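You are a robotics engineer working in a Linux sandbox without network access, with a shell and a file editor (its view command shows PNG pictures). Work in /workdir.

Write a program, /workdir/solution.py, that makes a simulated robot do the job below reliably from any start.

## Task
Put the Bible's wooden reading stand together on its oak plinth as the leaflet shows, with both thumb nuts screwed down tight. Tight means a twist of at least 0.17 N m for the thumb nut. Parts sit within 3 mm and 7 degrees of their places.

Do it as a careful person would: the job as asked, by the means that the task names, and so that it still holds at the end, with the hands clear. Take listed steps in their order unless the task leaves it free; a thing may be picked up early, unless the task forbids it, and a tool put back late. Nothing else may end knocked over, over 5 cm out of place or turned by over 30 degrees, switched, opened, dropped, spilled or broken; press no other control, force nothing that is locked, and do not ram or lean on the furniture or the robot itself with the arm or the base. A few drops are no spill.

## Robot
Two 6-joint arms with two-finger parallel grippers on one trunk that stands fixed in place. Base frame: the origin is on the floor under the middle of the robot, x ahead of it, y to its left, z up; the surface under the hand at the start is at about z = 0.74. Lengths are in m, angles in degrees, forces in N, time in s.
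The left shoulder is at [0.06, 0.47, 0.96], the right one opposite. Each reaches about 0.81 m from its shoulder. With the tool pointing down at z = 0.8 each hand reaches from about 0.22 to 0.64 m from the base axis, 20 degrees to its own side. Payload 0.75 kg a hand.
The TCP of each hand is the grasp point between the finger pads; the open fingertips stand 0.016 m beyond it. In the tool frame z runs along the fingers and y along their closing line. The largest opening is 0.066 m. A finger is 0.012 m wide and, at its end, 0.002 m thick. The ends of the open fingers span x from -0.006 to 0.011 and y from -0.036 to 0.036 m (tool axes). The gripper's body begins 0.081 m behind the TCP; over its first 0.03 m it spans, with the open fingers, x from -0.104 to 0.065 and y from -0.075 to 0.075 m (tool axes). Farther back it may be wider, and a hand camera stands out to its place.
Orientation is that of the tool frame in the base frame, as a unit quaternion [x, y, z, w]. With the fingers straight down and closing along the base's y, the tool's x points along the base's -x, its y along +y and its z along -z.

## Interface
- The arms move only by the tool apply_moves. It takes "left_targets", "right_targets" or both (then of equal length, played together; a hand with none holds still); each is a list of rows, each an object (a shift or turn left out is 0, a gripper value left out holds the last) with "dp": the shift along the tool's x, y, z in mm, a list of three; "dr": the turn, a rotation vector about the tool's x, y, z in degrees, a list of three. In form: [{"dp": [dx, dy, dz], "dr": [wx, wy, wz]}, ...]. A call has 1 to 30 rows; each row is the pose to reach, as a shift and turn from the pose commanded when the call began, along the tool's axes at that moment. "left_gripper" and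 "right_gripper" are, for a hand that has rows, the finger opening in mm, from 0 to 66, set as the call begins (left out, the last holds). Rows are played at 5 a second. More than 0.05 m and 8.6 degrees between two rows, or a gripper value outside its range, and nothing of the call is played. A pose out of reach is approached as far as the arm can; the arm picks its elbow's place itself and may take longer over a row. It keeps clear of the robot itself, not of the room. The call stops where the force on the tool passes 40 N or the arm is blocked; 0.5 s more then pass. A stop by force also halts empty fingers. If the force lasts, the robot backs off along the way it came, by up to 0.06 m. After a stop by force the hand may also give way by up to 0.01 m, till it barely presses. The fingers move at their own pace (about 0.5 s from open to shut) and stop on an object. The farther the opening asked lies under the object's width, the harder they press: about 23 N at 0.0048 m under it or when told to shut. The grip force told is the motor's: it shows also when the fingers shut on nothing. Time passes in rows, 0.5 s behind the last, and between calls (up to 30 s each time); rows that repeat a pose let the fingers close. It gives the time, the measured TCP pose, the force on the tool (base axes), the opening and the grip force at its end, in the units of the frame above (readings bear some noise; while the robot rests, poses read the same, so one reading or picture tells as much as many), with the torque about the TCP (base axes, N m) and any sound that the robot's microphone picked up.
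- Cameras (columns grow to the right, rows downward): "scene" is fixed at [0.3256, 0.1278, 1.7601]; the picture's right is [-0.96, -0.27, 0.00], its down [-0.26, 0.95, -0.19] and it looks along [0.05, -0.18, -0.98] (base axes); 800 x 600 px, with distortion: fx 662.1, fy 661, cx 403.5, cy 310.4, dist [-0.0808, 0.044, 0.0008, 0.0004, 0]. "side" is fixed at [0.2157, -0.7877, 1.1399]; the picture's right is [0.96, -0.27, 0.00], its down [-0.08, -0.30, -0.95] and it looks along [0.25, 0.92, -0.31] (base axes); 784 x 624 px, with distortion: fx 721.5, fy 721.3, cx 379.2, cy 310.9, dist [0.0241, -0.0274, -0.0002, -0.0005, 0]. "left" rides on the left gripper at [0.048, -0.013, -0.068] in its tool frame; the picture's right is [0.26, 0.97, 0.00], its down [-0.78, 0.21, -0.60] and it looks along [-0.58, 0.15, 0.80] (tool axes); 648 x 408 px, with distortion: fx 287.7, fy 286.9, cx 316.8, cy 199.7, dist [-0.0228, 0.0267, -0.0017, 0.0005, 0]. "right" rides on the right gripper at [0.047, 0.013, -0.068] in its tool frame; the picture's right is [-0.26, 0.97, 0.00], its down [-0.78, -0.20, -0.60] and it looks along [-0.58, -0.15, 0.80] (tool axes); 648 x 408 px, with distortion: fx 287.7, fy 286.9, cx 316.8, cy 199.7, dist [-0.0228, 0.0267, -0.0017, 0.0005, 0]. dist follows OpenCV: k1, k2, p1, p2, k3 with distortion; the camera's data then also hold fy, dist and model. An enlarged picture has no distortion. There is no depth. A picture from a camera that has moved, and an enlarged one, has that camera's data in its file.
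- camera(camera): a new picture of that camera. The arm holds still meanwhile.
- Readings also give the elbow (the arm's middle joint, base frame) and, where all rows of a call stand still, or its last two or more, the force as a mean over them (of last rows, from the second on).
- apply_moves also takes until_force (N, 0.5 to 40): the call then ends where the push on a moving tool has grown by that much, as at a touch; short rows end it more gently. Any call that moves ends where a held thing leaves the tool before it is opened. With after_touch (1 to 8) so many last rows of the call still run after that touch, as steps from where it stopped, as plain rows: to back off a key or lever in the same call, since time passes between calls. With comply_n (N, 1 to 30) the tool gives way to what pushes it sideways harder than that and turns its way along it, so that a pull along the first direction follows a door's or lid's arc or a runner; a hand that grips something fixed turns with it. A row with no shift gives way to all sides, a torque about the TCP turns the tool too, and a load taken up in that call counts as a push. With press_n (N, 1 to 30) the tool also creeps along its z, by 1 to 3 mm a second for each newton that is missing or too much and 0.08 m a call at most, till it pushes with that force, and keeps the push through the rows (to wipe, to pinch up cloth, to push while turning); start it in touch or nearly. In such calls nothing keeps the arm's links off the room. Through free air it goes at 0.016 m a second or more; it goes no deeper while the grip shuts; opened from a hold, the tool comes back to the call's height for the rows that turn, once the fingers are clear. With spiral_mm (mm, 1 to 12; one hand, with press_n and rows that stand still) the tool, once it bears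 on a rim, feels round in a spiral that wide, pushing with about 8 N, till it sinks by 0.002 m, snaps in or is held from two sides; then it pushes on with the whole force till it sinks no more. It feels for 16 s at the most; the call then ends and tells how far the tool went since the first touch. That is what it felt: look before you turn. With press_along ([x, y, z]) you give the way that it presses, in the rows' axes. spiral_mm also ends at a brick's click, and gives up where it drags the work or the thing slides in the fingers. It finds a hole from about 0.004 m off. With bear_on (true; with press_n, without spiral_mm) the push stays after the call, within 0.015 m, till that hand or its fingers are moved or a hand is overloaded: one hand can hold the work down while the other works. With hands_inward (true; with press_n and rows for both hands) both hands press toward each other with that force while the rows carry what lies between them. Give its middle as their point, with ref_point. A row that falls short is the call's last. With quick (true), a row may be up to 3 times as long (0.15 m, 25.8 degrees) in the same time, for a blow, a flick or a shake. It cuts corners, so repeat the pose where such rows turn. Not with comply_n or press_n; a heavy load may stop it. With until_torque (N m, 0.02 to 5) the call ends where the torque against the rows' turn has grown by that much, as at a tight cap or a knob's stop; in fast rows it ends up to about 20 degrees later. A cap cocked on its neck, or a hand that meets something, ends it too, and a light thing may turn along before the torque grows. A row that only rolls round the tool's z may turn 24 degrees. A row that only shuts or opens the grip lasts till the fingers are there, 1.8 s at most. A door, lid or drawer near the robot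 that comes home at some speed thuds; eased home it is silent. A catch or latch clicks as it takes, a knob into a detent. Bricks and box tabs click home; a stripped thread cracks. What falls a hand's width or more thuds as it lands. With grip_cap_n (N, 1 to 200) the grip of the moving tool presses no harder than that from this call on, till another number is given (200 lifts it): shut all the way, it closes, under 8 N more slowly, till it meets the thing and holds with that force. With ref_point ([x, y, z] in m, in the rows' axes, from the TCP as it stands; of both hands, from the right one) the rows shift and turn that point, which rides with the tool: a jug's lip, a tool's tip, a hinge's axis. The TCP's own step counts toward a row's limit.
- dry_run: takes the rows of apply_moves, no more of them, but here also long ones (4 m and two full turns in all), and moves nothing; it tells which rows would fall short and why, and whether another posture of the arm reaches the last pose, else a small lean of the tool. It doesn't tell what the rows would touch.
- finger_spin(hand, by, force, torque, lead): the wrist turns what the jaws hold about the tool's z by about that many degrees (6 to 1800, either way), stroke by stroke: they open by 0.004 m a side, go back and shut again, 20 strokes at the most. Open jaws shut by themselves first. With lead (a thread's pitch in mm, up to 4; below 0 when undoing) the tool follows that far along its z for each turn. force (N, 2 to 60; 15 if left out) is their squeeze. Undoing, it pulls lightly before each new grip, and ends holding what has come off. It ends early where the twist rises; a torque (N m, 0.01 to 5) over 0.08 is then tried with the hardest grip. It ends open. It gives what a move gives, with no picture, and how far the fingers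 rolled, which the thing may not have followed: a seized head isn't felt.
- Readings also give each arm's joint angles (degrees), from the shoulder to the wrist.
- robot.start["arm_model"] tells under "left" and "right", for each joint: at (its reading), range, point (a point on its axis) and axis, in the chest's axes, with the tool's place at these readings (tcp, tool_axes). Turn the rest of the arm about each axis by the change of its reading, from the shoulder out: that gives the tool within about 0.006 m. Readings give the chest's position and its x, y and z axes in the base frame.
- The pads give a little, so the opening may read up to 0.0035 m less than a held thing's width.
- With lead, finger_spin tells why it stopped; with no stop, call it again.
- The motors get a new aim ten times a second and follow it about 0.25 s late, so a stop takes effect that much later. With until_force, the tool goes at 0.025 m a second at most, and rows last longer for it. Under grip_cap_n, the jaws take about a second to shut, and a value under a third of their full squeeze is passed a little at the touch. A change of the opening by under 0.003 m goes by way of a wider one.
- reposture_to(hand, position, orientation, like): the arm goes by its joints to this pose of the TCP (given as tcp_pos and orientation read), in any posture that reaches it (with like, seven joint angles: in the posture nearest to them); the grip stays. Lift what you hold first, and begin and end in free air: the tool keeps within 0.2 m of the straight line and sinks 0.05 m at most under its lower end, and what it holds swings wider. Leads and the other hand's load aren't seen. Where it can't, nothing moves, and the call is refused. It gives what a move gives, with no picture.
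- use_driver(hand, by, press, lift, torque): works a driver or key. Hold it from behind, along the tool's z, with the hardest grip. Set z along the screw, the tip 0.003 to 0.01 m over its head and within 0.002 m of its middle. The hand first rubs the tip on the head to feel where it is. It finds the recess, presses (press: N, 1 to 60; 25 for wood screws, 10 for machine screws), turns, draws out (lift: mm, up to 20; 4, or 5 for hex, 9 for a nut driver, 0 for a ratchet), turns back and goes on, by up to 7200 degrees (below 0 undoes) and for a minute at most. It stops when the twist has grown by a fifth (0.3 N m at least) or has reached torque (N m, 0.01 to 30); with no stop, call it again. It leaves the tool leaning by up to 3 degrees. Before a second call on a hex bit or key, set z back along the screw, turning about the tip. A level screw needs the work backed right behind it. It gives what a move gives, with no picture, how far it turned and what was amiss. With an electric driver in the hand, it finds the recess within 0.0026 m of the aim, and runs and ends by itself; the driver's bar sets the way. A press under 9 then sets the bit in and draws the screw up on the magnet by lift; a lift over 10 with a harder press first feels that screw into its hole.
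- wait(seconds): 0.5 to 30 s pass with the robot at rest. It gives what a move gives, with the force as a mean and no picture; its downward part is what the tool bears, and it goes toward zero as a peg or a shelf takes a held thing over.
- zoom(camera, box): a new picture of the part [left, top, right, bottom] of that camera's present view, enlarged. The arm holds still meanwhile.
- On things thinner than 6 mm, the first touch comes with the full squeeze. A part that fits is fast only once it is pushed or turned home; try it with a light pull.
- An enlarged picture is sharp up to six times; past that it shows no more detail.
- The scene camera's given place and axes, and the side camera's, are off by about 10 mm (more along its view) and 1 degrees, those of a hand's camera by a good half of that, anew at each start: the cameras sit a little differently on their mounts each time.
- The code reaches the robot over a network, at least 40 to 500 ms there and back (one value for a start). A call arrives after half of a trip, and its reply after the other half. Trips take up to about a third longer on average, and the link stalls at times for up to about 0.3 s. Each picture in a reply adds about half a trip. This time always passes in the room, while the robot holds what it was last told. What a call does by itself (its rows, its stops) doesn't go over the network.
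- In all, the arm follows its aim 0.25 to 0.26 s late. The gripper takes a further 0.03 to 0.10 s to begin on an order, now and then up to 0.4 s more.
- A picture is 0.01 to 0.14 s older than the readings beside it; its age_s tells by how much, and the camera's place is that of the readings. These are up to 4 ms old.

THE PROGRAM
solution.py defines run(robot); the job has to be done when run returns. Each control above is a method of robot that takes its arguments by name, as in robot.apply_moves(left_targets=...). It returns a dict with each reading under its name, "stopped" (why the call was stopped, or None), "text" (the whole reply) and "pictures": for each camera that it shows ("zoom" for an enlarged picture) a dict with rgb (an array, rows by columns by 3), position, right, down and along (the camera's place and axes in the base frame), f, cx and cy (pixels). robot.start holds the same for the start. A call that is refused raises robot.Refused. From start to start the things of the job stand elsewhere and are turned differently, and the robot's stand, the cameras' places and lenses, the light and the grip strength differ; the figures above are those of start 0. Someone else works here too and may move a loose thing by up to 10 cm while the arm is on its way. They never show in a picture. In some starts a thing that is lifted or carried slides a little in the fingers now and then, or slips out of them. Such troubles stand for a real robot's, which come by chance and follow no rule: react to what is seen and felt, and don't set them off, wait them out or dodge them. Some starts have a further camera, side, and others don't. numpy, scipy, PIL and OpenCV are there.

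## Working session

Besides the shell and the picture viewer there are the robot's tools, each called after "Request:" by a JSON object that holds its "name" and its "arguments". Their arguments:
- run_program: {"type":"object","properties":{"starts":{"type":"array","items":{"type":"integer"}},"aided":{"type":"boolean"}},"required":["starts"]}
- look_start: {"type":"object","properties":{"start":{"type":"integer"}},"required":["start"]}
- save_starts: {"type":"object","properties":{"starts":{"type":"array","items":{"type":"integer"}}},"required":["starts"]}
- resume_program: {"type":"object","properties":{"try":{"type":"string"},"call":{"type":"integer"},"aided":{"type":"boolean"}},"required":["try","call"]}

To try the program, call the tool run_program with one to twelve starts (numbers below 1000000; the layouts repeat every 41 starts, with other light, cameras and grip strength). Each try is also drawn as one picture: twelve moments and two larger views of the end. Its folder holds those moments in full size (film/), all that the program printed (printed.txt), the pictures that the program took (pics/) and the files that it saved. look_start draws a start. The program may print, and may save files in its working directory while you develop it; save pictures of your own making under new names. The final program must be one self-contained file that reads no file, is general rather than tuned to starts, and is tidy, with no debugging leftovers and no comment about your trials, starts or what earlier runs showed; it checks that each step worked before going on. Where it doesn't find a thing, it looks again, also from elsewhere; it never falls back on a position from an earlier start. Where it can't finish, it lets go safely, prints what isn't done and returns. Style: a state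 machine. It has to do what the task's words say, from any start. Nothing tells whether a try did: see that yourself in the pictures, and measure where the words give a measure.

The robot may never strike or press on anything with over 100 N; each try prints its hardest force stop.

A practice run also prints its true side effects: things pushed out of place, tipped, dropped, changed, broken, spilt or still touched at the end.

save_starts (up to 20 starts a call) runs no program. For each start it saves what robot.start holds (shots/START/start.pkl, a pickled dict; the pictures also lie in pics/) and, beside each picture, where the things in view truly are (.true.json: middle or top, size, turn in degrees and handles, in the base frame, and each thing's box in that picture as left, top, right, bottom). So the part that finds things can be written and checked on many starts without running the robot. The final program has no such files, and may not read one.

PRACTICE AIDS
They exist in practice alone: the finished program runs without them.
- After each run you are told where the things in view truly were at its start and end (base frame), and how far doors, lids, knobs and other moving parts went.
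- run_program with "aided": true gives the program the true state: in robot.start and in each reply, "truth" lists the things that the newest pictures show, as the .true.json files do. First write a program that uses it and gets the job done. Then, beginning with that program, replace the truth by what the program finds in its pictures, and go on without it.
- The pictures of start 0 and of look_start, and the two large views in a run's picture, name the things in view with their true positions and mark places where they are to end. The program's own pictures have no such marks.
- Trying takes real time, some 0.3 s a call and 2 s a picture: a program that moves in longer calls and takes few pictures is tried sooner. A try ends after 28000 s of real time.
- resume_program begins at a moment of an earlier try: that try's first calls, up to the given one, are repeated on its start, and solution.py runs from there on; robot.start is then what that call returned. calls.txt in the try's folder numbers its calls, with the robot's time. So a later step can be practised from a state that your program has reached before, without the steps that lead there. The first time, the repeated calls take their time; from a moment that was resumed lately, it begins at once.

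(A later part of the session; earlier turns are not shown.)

```bash
cd /workdir; wc -l src/*; cat src/j_job.py
```

```text
   106 src/a_geom.py
   116 src/b_shape.py
   291 src/c_parts.py
   331 src/d_fit.py
   214 src/e_arm.py
   249 src/f_world.py
   250 src/g_find.py
   290 src/h_plan.py
   267 src/i_moves.py
   322 src/j_job.py
  2436 total


# ------------------------------------------------------- the state machine

TRIES = 7
# Where the hands look from (side, x, y): always at the start, and also when something is missing.
LOOKOUTS = [(1, 0.36, 0.2), (1, 0.36, 0.52), (-1, 0.36, -0.15), (-1, 0.3, -0.42)]
MORE_LOOKOUTS = [(-1, 0.23, -0.12), (1, 0.23, 0.15), (1, 0.47, 0.2), (-1, 0.47, -0.2), (-1, 0.23, -0.35)]
ON_STUD = ((0.5, 0.5, 3), (1, 1, 0))
LET_GO = ((1.3, 1.3, 1.3), (1.5, 1.5, 1.5))
SEATED = ((0.6, 0.6, 0.6), (0.6, 0.6, 0.4))


class Job:
    """Each state is a method that does one thing and gives the next state."""

    def __init__(self, robot):
        self.world = World(robot)
        self.hands = Hands(self.world)
        self.seated = {}
        self.step = self.part = self.goal = self.plan = self.spot = self.way = None
        self.keep_free = np.zeros(MAP_SIZE, bool)
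        self.troubles = self.picks = self.unblockings = self.inspections = 0
        self.reason = None

    def run(self, state):
        while state:
            try:
                state = state()
            except (Trouble, self.world.robot.Refused) as trouble:
                print("Trouble:", trouble)
                self.troubles, self.reason = self.troubles + 1, trouble
                state = [*[self.recover] * TRIES, self.give_up, self.withdraw, self.report][self.troubles]

    @property
    def plinth(self):
        if self.world.missing(plinth_kind):
            raise Trouble("the plinth is not to be found")
        return self.world.all(plinth_kind)[0]

    def wake(self):
        for arm in self.world.arms:
            arm.follow([arm.joints_for(raised(arm.pose, max(0, 1.03 - arm.pose[2, 3]))), arm.joints_for(arm.rest)])
        return self.survey

    def survey(self):
        world = self.world
        Finder(world, world.scene_view()).take_stock()
        anchors = world.all(plinth_kind) + world.all(block_kind)
        if anchors:
            world.calibrate_scene(anchors)
        views = [(world.scene, world.hiding())] + [self.look_out(*place) for place in LOOKOUTS]
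        views += [self.look_out(*place) for place in MORE_LOOKOUTS if any(map(world.missing, NEEDED))]
        for view, hiding in views:
            world.clutter.carve(view, world.things, hiding)
        return self.make_way

    def look_out(self, side, x, y):
        return self.look_from(self.world.left if side > 0 else self.world.right, frame(DOWN, (x, y, 1.0)))

    def look_from(self, arm, tool):
        """Looks for what is missing with a hand's camera; gives the view and what hid things in it."""
        world = self.world
        self.hands.retire(world.other(arm))
        self.hands.travel(arm, tool)
        if arm.mat is None and not world.calibrate(arm):
            print(f"The {arm.name} camera's place on its mount is taken as built.")
        for radius in (70, 24):
            world.look(arm, radius=radius)
        Finder(world, world.view, arm).take_stock()
        return world.view, world.hiding(arm)

    def make_way(self):
        """Plans the plinth's way into reach, and has the loose parts that lie on it moved aside."""
        world = self.world
        if stretch(world.right, self.plinth.pose) < 0.555:
            self.keep_free = footprint(self.plinth.points(), 0.03)
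            return self.choose
        self.way = self.way or way_of_plinth(world)
        if not self.way:
            raise Trouble("there is no free way for the plinth")
        self.keep_free, self.goal = self.way[2], None
        in_way = [thing for thing in world.things if thing.kind not in HOLDERS and (
            thing.held or (thing.carrier is None and self.keep_free[cells(thing.points())].any()))]
        self.part = max(in_way, default=None, key=lambda thing: (
            thing.held, len(first_holds(world, thing)) > 0, thing.pose[0, 3]))
        return self.route if self.part else self.slide

    def slide(self):
        self.hands.retire(self.world.left)
        way, self.way = self.way, None
        self.hands.slide(self.plinth, *way[:2])
        self.progress()
        return self.make_way

    def choose(self):
        """Takes the leaflet's next step and the part for it."""
        self.step = next((k for k in range(len(STEPS)) if k not in self.seated), None)
        if self.step is None:
            return self.inspect
        kind, seat = STEPS[self.step]
        parts = [thing for thing in self.world.all(kind) if thing not in self.seated.values()]
        there = next((thing for thing in parts if not thing.held and min(
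            misfit(thing, self.plinth.pose @ place) for each, place in plinth_kind.seats
            if each is kind and apart(place, seat)[0] < 0.01) < 1.3), None)
        held = next((thing for thing in self.world.things if thing.held), None)
        if held and (there or held.kind is not kind or self.troubles == 3):
            self.part, self.goal = held, None
        elif not parts:
            self.world.decoys.clear()
            raise Trouble(f"the {kind.name} is not to be found")
        elif there:
            self.part = there
            there.attach(self.plinth, ON_STUD if kind is nut_kind else SEATED)
            return self.screw if kind is nut_kind else self.check
        else:
            self.goal = raised(seat, NUT_TRAVEL) if kind is nut_kind else seat
            self.part = held or min(parts, key=self.effort)
        return self.route

    def effort(self, part):
        """What ranks the parts for a step: one that lies on the plinth comes first."""
        beside = not footprint(self.plinth.points(), CELL)[cells(part.points())].any()
        distance = apart(part.pose, self.plinth.pose @ self.goal)[0]
        return beside, least_cost(first_holds(self.world, part)) + 10 * distance

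    def route(self):
        """Decides what is next for the part: into a hand, into the other, onto the table or into its seat."""
        world, part = self.world, self.part
        starts = first_holds(world, part)
        if not starts:
            return self.unblock
        plan = spot = None
        if self.goal is not None:
            upright = part.kind is ledge_kind or (part.kind is nut_kind and part.pose[2, 2] > 0.3)
            plan = Router(world, part, self.plinth.pose @ self.goal).plan(starts, 0 if upright else 2)
        if not plan and part.held and self.plan and self.plan.hold.grasp is part.carrier.grasp:
            plan, spot = self.plan, self.spot
        if not plan:
            plan, spot = resting_place(world, part, starts, self.keep_free)
        if not plan and not part.held:
            return self.unblock
        if not plan:
            raise Trouble(f"there is no way on for the {part.kind.name}")
        self.plan, self.spot = plan, spot
        if not part.held:
            return self.approach
        return self.hand_over if self.plan.taker else self.insert if self.spot is None else self.lay_down

    def unblock(self):
        """Has a loose part that bars the way to this one laid aside, or sizes up what else stands round it."""
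        world, part = self.world, self.part
        around = footprint(part.points(), 0.04)
        loose = [thing for thing in world.things if thing.kind in (ledge_kind, nut_kind, rail_kind)
                 and thing not in (part, *self.seated.values()) and around[cells(thing.points())].any()]
        loose.sort(key=lambda thing: least_cost(first_holds(world, part, [thing])))
        freed = next((thing for thing in loose if first_holds(world, thing)
                      and least_cost(first_holds(world, part, [thing])) < least_cost(first_holds(world, part))), None)
        self.unblockings += 1
        if freed and self.unblockings <= 3:
            self.part, self.goal, self.keep_free = freed, None, self.keep_free | around
        elif not part.sized_up:
            part.sized_up = True
            self.look_round(part.pose[:3, 3])
        else:
            raise Trouble(f"no hand can get at the {part.kind.name}")
        return self.route

    def look_round(self, point):
        """Looks at a point from each side within reach, which shows how low the things round it are."""
        for arm in self.world.arms:
            for yaw in np.array([-90, -45, 0, 45, 90, 180]) * DEG:
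                tool = flat_pose(*point[:2], 0.99, yaw) @ frame(DOWN, (-0.14, 0, 0))
                if strain(arm, tool) < 1:
                    view, hiding = self.look_from(arm, tool)
                    self.world.clutter.carve(view, self.world.things, hiding)

    def approach(self):
        world, part, arm = self.world, self.part, self.plan.hold.arm
        planned = part.pose
        self.hands.retire(world.other(arm))
        self.hands.approach(part, self.plan.hold)
        distance, angle = apart(planned, part.pose)
        return self.pick if distance < 8 * MM and angle < 8 * DEG else self.route

    def pick(self):
        self.picks += 1
        if self.picks > 3 * TRIES:
            raise Trouble(f"the {self.part.kind.name} gets no nearer to its place")
        self.hands.pick(self.part, self.plan.hold)
        return self.route

    def hand_over(self):
        self.hands.hand_over(self.part, self.plan.pose, self.plan.taker)
        return self.route

    def lay_down(self):
        self.hands.lay_down(self.part, self.spot @ self.plan.pose)
        return self.make_way

    def insert(self):
        part, arm = self.part, self.part.carrier
        self.hands.insert(part, self.plinth, self.goal @ self.plan.pose)
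        part.attach(self.plinth, ON_STUD if part.kind is nut_kind else LET_GO)
        part.local = self.goal @ self.plan.pose
        if part.kind is nut_kind:
            self.hands.ease(arm)
            arm.grip(0.036)
            arm.grasp = None
            return self.screw
        self.hands.let_go(arm)
        self.hands.see(arm, part, above=True)
        return self.check

    def screw(self):
        world, nut = self.world, self.part
        tool = frame(DOWN, nut.pose[:3, 3] + nut_kind.grasps[0].pose[:3, 3])
        arm = min(world.arms, key=lambda arm: length(arm.shoulder - tool[:3, 3]))
        if length(arm.pose[:3, 3] - tool[:3, 3]) > 0.01 or arm.pose[2, 2] > -np.cos(5 * DEG):
            self.hands.retire(world.other(arm))
            self.hands.travel(arm, raised(tool, 0.03), 0.04)
            self.hands.see(arm, nut)
            self.hands.move(arm, frame(DOWN, nut.pose[:3, 3] + nut_kind.grasps[0].pose[:3, 3]), 0.3)
        twist = self.hands.screw(arm, nut, STEPS[self.step][1])
        self.hands.see(arm, nut)
        if twist < TIGHT:
            raise Trouble(f"the thumb nut takes a twist of only {twist:.2f} N m")
        print(f"The thumb nut is tight at {twist:.2f} N m.")
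        return self.check

    def check(self):
        part, seat = self.part, STEPS[self.step][1]
        if misfit(part, self.plinth.pose @ seat) > 1.3:
            raise Trouble(f"the {part.kind.name} does not sit in its place")
        part.freedom, self.seated[self.step] = SEATED, part
        self.progress()
        return self.choose

    def progress(self):
        self.troubles = self.picks = self.unblockings = 0

    def inspect(self):
        """Takes the hands away and looks at the whole stand from above."""
        for arm in self.world.arms:
            self.hands.retire(arm)
        self.world.scene_view()
        self.world.look(None, self.plinth)
        gone = next(filter(self.is_gone, self.seated.values()), None)
        if gone and self.inspections < 3:
            self.inspections += 1
            raise Trouble(f"the {gone.kind.name} has left its place")
        self.seated = {k: part for k, part in self.seated.items() if not self.is_gone(part)}
        return self.report

    def is_gone(self, part):
        """Whether the last look has shown that a part is not where it was."""
        if part not in self.seated.values():
            return part.seen > 12 and not part.shown
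        screwed = part.kind in (ledge_kind, nut_kind) and 1 in self.seated
        return not screwed and part.seen > 12 and (part.support < 0.33 or part.colour < 0.25)

    def recover(self):
        """Lets go of all but a part that is still in the hand, and gets the hands clear."""
        world, self.plan = self.world, None
        askew = self.part and self.part.shown
        for arm in world.arms:
            if world.load(arm) and arm.opening < 3 * MM:
                world.forget(world.load(arm))
        for arm in sorted(world.arms, key=lambda arm: world.load(arm) is not None):
            if arm.grasp and not world.load(arm):
                self.hands.let_go(arm)
            self.hands.retire(arm)
            if world.load(arm):
                world.find_in_hand(arm, world.hand_view(arm))
        part = self.part
        if part and not (part.held or part in self.seated.values() or (part.carrier and askew)):
            world.forget(part)
            world.decoys += [part] * (part.kind is nut_kind and not part.proved)
        return self.search

    def search(self):
        """Checks each thing's place from above, and finds those that are gone, if need be by the hands' cameras."""
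        world = self.world
        finder = Finder(world, world.scene_view())
        for thing in [thing for thing in world.things if thing.carrier is None]:
            if not world.look(None, thing) and thing.seen > 12 and thing.kind in HOLDERS and finder.follow(thing):
                self.way = None
                world.look(None, thing)
            for each in [thing] + world.riders(thing):
                if self.is_gone(each) and each.kind not in HOLDERS:
                    world.forget(each)
        finder.take_stock()
        for side, x, y in LOOKOUTS + MORE_LOOKOUTS:
            if any(map(world.missing, NEEDED)) and not world.load(world.left if side > 0 else world.right):
                self.look_out(side, x, y)
        self.seated = {k: part for k, part in self.seated.items() if part in world.things}
        return self.make_way

    def give_up(self):
        """Lays down what is still held, and takes the hands away."""
        self.recover()
        for arm in self.world.arms:
            part = self.world.load(arm)
            if part:
                plan, spot = resting_place(self.world, part, first_holds(self.world, part), np.zeros(MAP_SIZE, bool))
                if plan:
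                    self.hands.lay_down(part, spot @ plan.pose)
        return self.withdraw

    def withdraw(self):
        for arm in self.world.arms:
            self.hands.retire(arm)
        return self.report

    def report(self):
        undone = [STEPS[k][0].name for k in range(len(STEPS)) if k not in self.seated]
        print(f"Not done: {', '.join(undone)} ({self.reason})." if undone else "The reading stand is together.")


def run(robot):
    job = Job(robot)
    job.run(job.wake)
```

```bash
cd /workdir; cat src/g_find.py
```

```text
# ---------------------------------------------------------- finding things

WORK_MIDDLE, WORK_BOUNDS = np.array([0.46, -0.08]), ((0.18, 0.74), (-0.7, 0.42))


def sightings(view, known, shape, rest, load):
    """Poses at which the picture, laid flat on the table, shows the shape's outline in its colour."""
    skin = carry(rest, shape.skin())
    size = np.linalg.norm(skin[:, :2], axis=1).max()
    step = np.clip(size / 12, 1.2 * MM, 3 * MM)
    border, ring = int(size / step) + 5, int(round(6 * MM / step))
    xs, ys = np.meshgrid(*(np.arange(low - border * step, high + border * step, step) for low, high in WORK_BOUNDS),
                         indexing="ij")
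    ground = np.stack([xs, ys, np.full_like(xs, TABLE + 0.6 * skin[:, 2].max())], -1)
    alike = [body for body in known if body.shape.material in (shape.material, BLACK)]
    credit = np.select([view.covered(alike, 1) | (view.materials == BLACK), view.shows(shape.material),
                        np.isin(view.materials, [each.material for each in load]),
                        (view.materials != MAT) & bool(load), view.covered(known)], [0.3, 1.0, 0.55, 0.35, 0.15], 0.0)
    flat = view.read(credit, ground, 0.3).astype(np.float32)
    inner = (slice(border, -border),) * 2
    xs, ys, found = xs[inner], ys[inner], []
    round_about = 0.1 if np.ptp(skin[:, :2], axis=0).min() > 1.9 * size else 2 * np.pi if shape is SIDE else np.pi
    for sector in np.array_split(np.arange(0, round_about, 4 * DEG if size > 0.04 else 10 * DEG), 4 if load else 1):
        best, yaws = np.zeros_like(xs), np.zeros_like(xs)
        for yaw in sector:
            outline = np.zeros((2 * border + 1,) * 2, np.uint8)
            outline[tuple((carry(spin(EZ, yaw), skin)[:, :2] / step).round().astype(int).T + border)] = 1
            outline = cv2.morphologyEx(outline, cv2.MORPH_CLOSE, np.ones((3, 3), np.uint8))
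            around = grown(outline, ring) - outline
            score = cv2.filter2D(flat, -1, (outline / outline.sum() - around / around.sum()).astype(np.float32))[inner]
            yaws[score > best], best = yaw, np.maximum(score, best)
        for _ in range(6):
            k = np.unravel_index(best.argmax(), best.shape)
            found.append((float(best[k]), flat_pose(xs[k], ys[k], TABLE, yaws[k])))
            offsets = carry(inverse(found[-1][1]), np.stack([xs, ys, xs], -1))[..., :2]
            best[np.all(np.abs(offsets) < np.abs(skin[:, :2]).max(0) + 4 * MM, axis=-1)] = 0
    return sorted((each for each in found if each[0] > 0.33), key=lambda each: -each[0])[:10]


def come_to_rest(shape, flat, heights, eye):
    """The pose in which a shape that seems from eye to lie flat on the table lies on a relief."""
    skin, pose = shape.skin(5 * MM), flat
    middle = carry(flat, skin.mean(0))
    slopes = np.array(list(itertools.product(np.linspace(-0.7, 0.7, 71), repeat=2)))
    for _ in range(2):
        points = carry(flat, skin)
        needed = TABLE + heights[cells(carry(pose, skin))] - points[:, 2]
        lifts = (needed - slopes @ (points - middle)[:, :2].T).max(1)
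        best = np.argmin(lifts + 2 * MM * np.abs(slopes).sum(1))
        rise = max(0.0, lifts[best]) * (eye - middle) / (eye - middle)[2]
        pose = shift(*rise) @ spin(np.cross(np.r_[slopes[best], 0], EZ), 1, middle) @ flat
    return pose


def has_bore(view, pose):
    """Whether a nut at this pose shows a dark hole, which a cap or a lid does not; from the side none does."""
    facing = unit(carry(inverse(pose), view.pose[:3, 3]))[2]
    angles = np.arange(12) * np.pi / 6
    out = np.stack([np.cos(angles), np.sin(angles), 0 * angles], -1)
    light = tones(view.rgb)[..., 2]
    hole, face = (view.read(light, carry(pose, (15 * (facing > 0) * EZ + radius * out) * MM), 0) for radius in (1.8, 6))
    return abs(facing) < 0.3 or np.median(face) - np.percentile(hole, 20) > 0.2


def footing(kind, pose):
    """How unsure (mm, degrees) the pose of a part is that lies like this."""
    yaw = max(1.5, 6 * MM / np.ptp(kind.shape.skin(), axis=0).max() / DEG)
    level = any(rest[2, :3] @ pose[2, :3] > np.cos(1.5 * DEG) for rest in kind.rests)
    return ((3, 3, 0), (0, 0, yaw)) if level else ((3, 3, 1.5), (2, 2, yaw))


class Finder:
    """Looks for things in a view, and adds those that its edges and colours bear out to the world."""

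    def __init__(self, world, view, arm=None):
        self.world, self.view, self.arm = world, view, arm

    def known(self):
        things = [Body(thing.shape, thing.pose, measured=False) for thing in self.world.things]
        return things + self.world.hiding(self.arm)

    def nearer(self, point, shape):
        half = 0.07 if np.ptp(shape.skin(), axis=0).max() < 0.1 else 0.16
        return self.view if self.arm else self.world.close_view(point, half) or self.view

    def rate(self, view, shape, pose, freedom, seats=()):
        """Fits a shape to the view, with what its seats seem to hold; gives a mark and the pose."""
        slack, others, view = Slack(pose[:3, 3], *np.array(freedom)), self.known(), copy.copy(view)
        if not (self.arm or self.world.scene_known):
            view.guess, view.slacks = view.pose, [Slack(ORIGIN, 12 * EZ, 0)]
        seated = [Body(each, pose @ seat, [slack]) for each, seat in seats]
        bodies = [Body(shape, pose, [slack])] + [body for body in seated if view.colour_match(body, others) > 0.25]
        radius = 12 * MM * view.focal[0] / length(pose[:3, 3] - view.pose[:3, 3])
        fit([(view, bodies + others)], int(np.clip(radius, 10, 40)))
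        support = sum(body.seen * body.support for body in bodies) / (sum(body.seen for body in bodies) + 4)
        colour = view.colour_match(bodies[0], bodies[1:] + others)
        filled = sum(body.support > 0.4 for body in bodies[1:])
        if colour < 0.4 or (shape is NUT and not has_bore(view, bodies[0].pose)):
            return 0.0, pose
        return support + (-0.12 if seats and not filled else 0.04 * filled), bodies[0].pose

    def find(self, kind, seats=()):
        """The poses at which the view shows things of a kind that are not known yet, the likeliest first."""
        options = [(score, flat, rest) for rest in (kind.rests[::3] if kind is nut_kind else kind.rests)
                   for score, flat in sightings(self.view, self.known(), kind.shape, rest, [each for each, _ in seats])]
        ways = {plinth_kind: turns(EZ, 2), block_kind: turns(EZ, 2), peg_kind: turns(EZ, 2),
                cradle_kind: turns(EZ, 4)[:2]}.get(kind, [np.eye(4)])
        tried = [thing.pose for thing in self.world.decoys if thing.kind is kind]
        for _, flat, _ in sorted(options, key=lambda option: 0.5 * length(option[1][:2, 3] - WORK_MIDDLE) - option[0]):
            if any(length((flat - each)[:2, 3]) < 20 * MM for each in tried):
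                continue
            tried.append(flat)
            view = self.nearer(flat[:3, 3], kind.shape)
            near = [each @ way @ rest for _, each, rest in options if apart(flat, each)[0] < 20 * MM for way in ways]
            flats = self.nut_poses(flat) if kind is nut_kind else near
            guesses = [pose for each in flats for pose in self.lies(kind, each)]
            mark, pose = self.likeliest(view, kind, guesses, seats)
            if mark > 0.56:
                yield pose

    def likeliest(self, view, kind, guesses, seats=()):
        """The best mark and pose that come of these guesses; of two that are alike, the earlier."""
        best = 0.0, None
        for guess in guesses:
            rated = self.rate(view, kind.shape, guess, 2 * np.array(footing(kind, guess)), seats)
            best = rated if rated[0] > best[0] + 0.01 else best
        return best

    def nut_poses(self, flat):
        """The ways in which a nut may lie at a place; it can have fallen and tipped only where the mat was free."""
        level, tipped = nut_kind.rests[:2], nut_kind.rests[2:]
        if distances(~self.world.clutter.floor)[cells(flat[:3, 3])] < 12 * MM:
            tipped = []
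        return [flat @ rest for rest in level] + [flat @ way @ rest for rest in tipped for way in turns(EZ, 8)]

    def lies(self, kind, flat):
        """The ways in which a part may lie: on the table, or on the things that it overlaps."""
        poses = [flat]
        resting = [thing for thing in self.world.things if not thing.held]
        heights = cv2.erode(self.world.relief(resting), np.ones((2, 2)))
        for cap in (0.021, 0.033, 0.2) if kind not in HOLDERS else ():
            pose = come_to_rest(kind.shape, flat, np.where(heights > cap, 0.018, heights), self.view.pose[:3, 3])
            if all(apart(pose, other)[0] > 2 * MM for other in poses):
                poses.append(pose)
        return poses

    def fill(self, holder):
        """Adds the missing parts that stand in the seats of a holder."""
        world, view = self.world, self.nearer(holder.pose[:3, 3] + 0.03 * EZ, RAIL)
        for kind, seat in holder.kind.seats:
            taken = any(apart(thing.pose, holder.pose @ seat)[0] < 15 * MM for thing in world.all(kind))
            if world.missing(kind) and not taken:
                freedom, least = (ASKEW, 0.55) if holder.kind is plinth_kind else (((2.5, 2.5, 0), (0, 0, 1)), 0.4)
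                mark, pose = self.rate(view, kind.shape, holder.pose @ seat, freedom)
                if mark > least:
                    world.add(kind, pose).attach(holder, IN_SEAT)

    def take_stock(self):
        """Finds all that is still missing, as far as this view shows it."""
        world = self.world
        for kind in HOLDERS:
            if not world.all(kind):
                seats = [(each.shape, seat) for each, seat in kind.seats if kind is not plinth_kind]
                for pose in itertools.islice(self.find(kind, seats), 1):
                    floor = footprint(world.add(kind, pose).points(), CELL)
                    for thing in world.things:
                        if thing.carrier is None and thing.kind not in HOLDERS and floor[cells(thing.points())].any():
                            world.forget(thing)
        for holder in (holder for kind in HOLDERS[::-1] for holder in world.all(kind)):
            if any(world.missing(kind) for kind, _ in holder.kind.seats):
                self.fill(holder)
        for kind in NEEDED:
            if kind not in HOLDERS and (world.all(block_kind) or kind not in (side_kind, peg_kind)):
                for pose in itertools.islice(self.find(kind), world.missing(kind)):
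                    world.add(kind, pose).freedom = footing(kind, pose)

    def follow(self, holder):
        """Finds a holder that has been moved, with all that it carries; tells whether it did."""
        world, things = self.world, self.world.things
        seats = [(rider.shape, rider.local) for rider in world.riders(holder)]
        world.forget(holder)
        pose = next((pose for pose in self.find(holder.kind, seats) if apart(pose, holder.pose)[0] < 0.16), None)
        world.things = things
        if pose is not None:
            holder.put(pose)
        return pose is not None

    def prove(self, nut):
        """Tells whether a thing shows to be a nut from close by, and finds out how it lies."""
        things = self.world.things
        self.world.forget(nut)
        foot = shift(*carry(nut.pose, 7.5 * MM * EZ)[:2], max(nut.points()[:, 2].min(), TABLE))
        mark, pose = self.likeliest(self.view, nut_kind, [nut.pose] + self.nut_poses(foot))
        self.world.things = things
        if mark > 0.45:
            nut.put(pose)
            nut.freedom = footing(nut_kind, pose)
        return mark > 0.45


# ------------------------------------------------------------- free space

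CELL = 2 * MM
MAP_CORNER, MAP_SIZE = np.array([0.08, -0.9]), np.array([440, 840])
CELL_PLACES = np.stack(np.meshgrid(*(corner + CELL * np.arange(count) for corner, count in zip(MAP_CORNER, MAP_SIZE)),
                                   indexing="ij"), -1)


def cells(points):
    return tuple(np.clip(np.round((points[..., :2] - MAP_CORNER) / CELL).astype(int), 0, MAP_SIZE - 1).T)


def footprint(points, margin):
    mask = np.zeros(MAP_SIZE, np.uint8)
    mask[cells(points)] = 1
    return grown(mask, int(margin / CELL)) > 0


def distances(area):
    return CELL * cv2.distanceTransform((~area).astype(np.uint8), cv2.DIST_L2, 3)


class Clutter:
    """Everything on the table that is not part of the job, as what is left where no view shows the mat."""

    LEVELS = np.arange(0.002, 0.25, 0.01)

    def __init__(self):
        self.filled = np.ones((len(self.LEVELS), *(MAP_SIZE // 2)), bool)
        self.floor, self.heights = np.zeros(MAP_SIZE, bool), np.zeros(MAP_SIZE, np.float32)

    def carve(self, view, things, hiding):
        eye = view.pose[:3, 3]
        known = view.covered([Body(thing.shape, thing.pose) for thing in things], 3)
        free = ((view.materials == MAT) | known) & ~view.covered(hiding, 2)
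        free = cv2.erode(cv2.medianBlur(free.astype(np.uint8), 5), np.ones((2, 2), np.uint8)) > 0
        places = CELL_PLACES[::2, ::2]
        for filled, level in zip(self.filled, self.LEVELS):
            points = np.c_[places[filled], np.full(filled.sum(), TABLE + level)]
            steep = eye[2] - points[:, 2] > 0.45 * np.linalg.norm(points[:, :2] - eye[:2], axis=1)
            filled[filled] = ~(view.read(free, points, False) & steep)
        blocked = cv2.morphologyEx(self.filled[0].astype(np.uint8), cv2.MORPH_OPEN, np.ones((3, 3), np.uint8))
        self.floor = np.kron(blocked == 0, np.ones((2, 2), bool))
        blocked[:int(np.median(np.argmin(blocked, axis=0)[blocked.min(0) == 0])) + 4] = 0
        inner = 2 * CELL * cv2.distanceTransform(blocked, cv2.DIST_L2, 3)
        carved = 0.01 * (1 + np.cumprod(self.filled, axis=0).sum(0))
        heights = blocked * np.minimum(carved, np.minimum(0.1 + inner, 10 * grown(inner, 6)))
        self.heights = np.kron(heights, np.ones((2, 2))).astype(np.float32)
```

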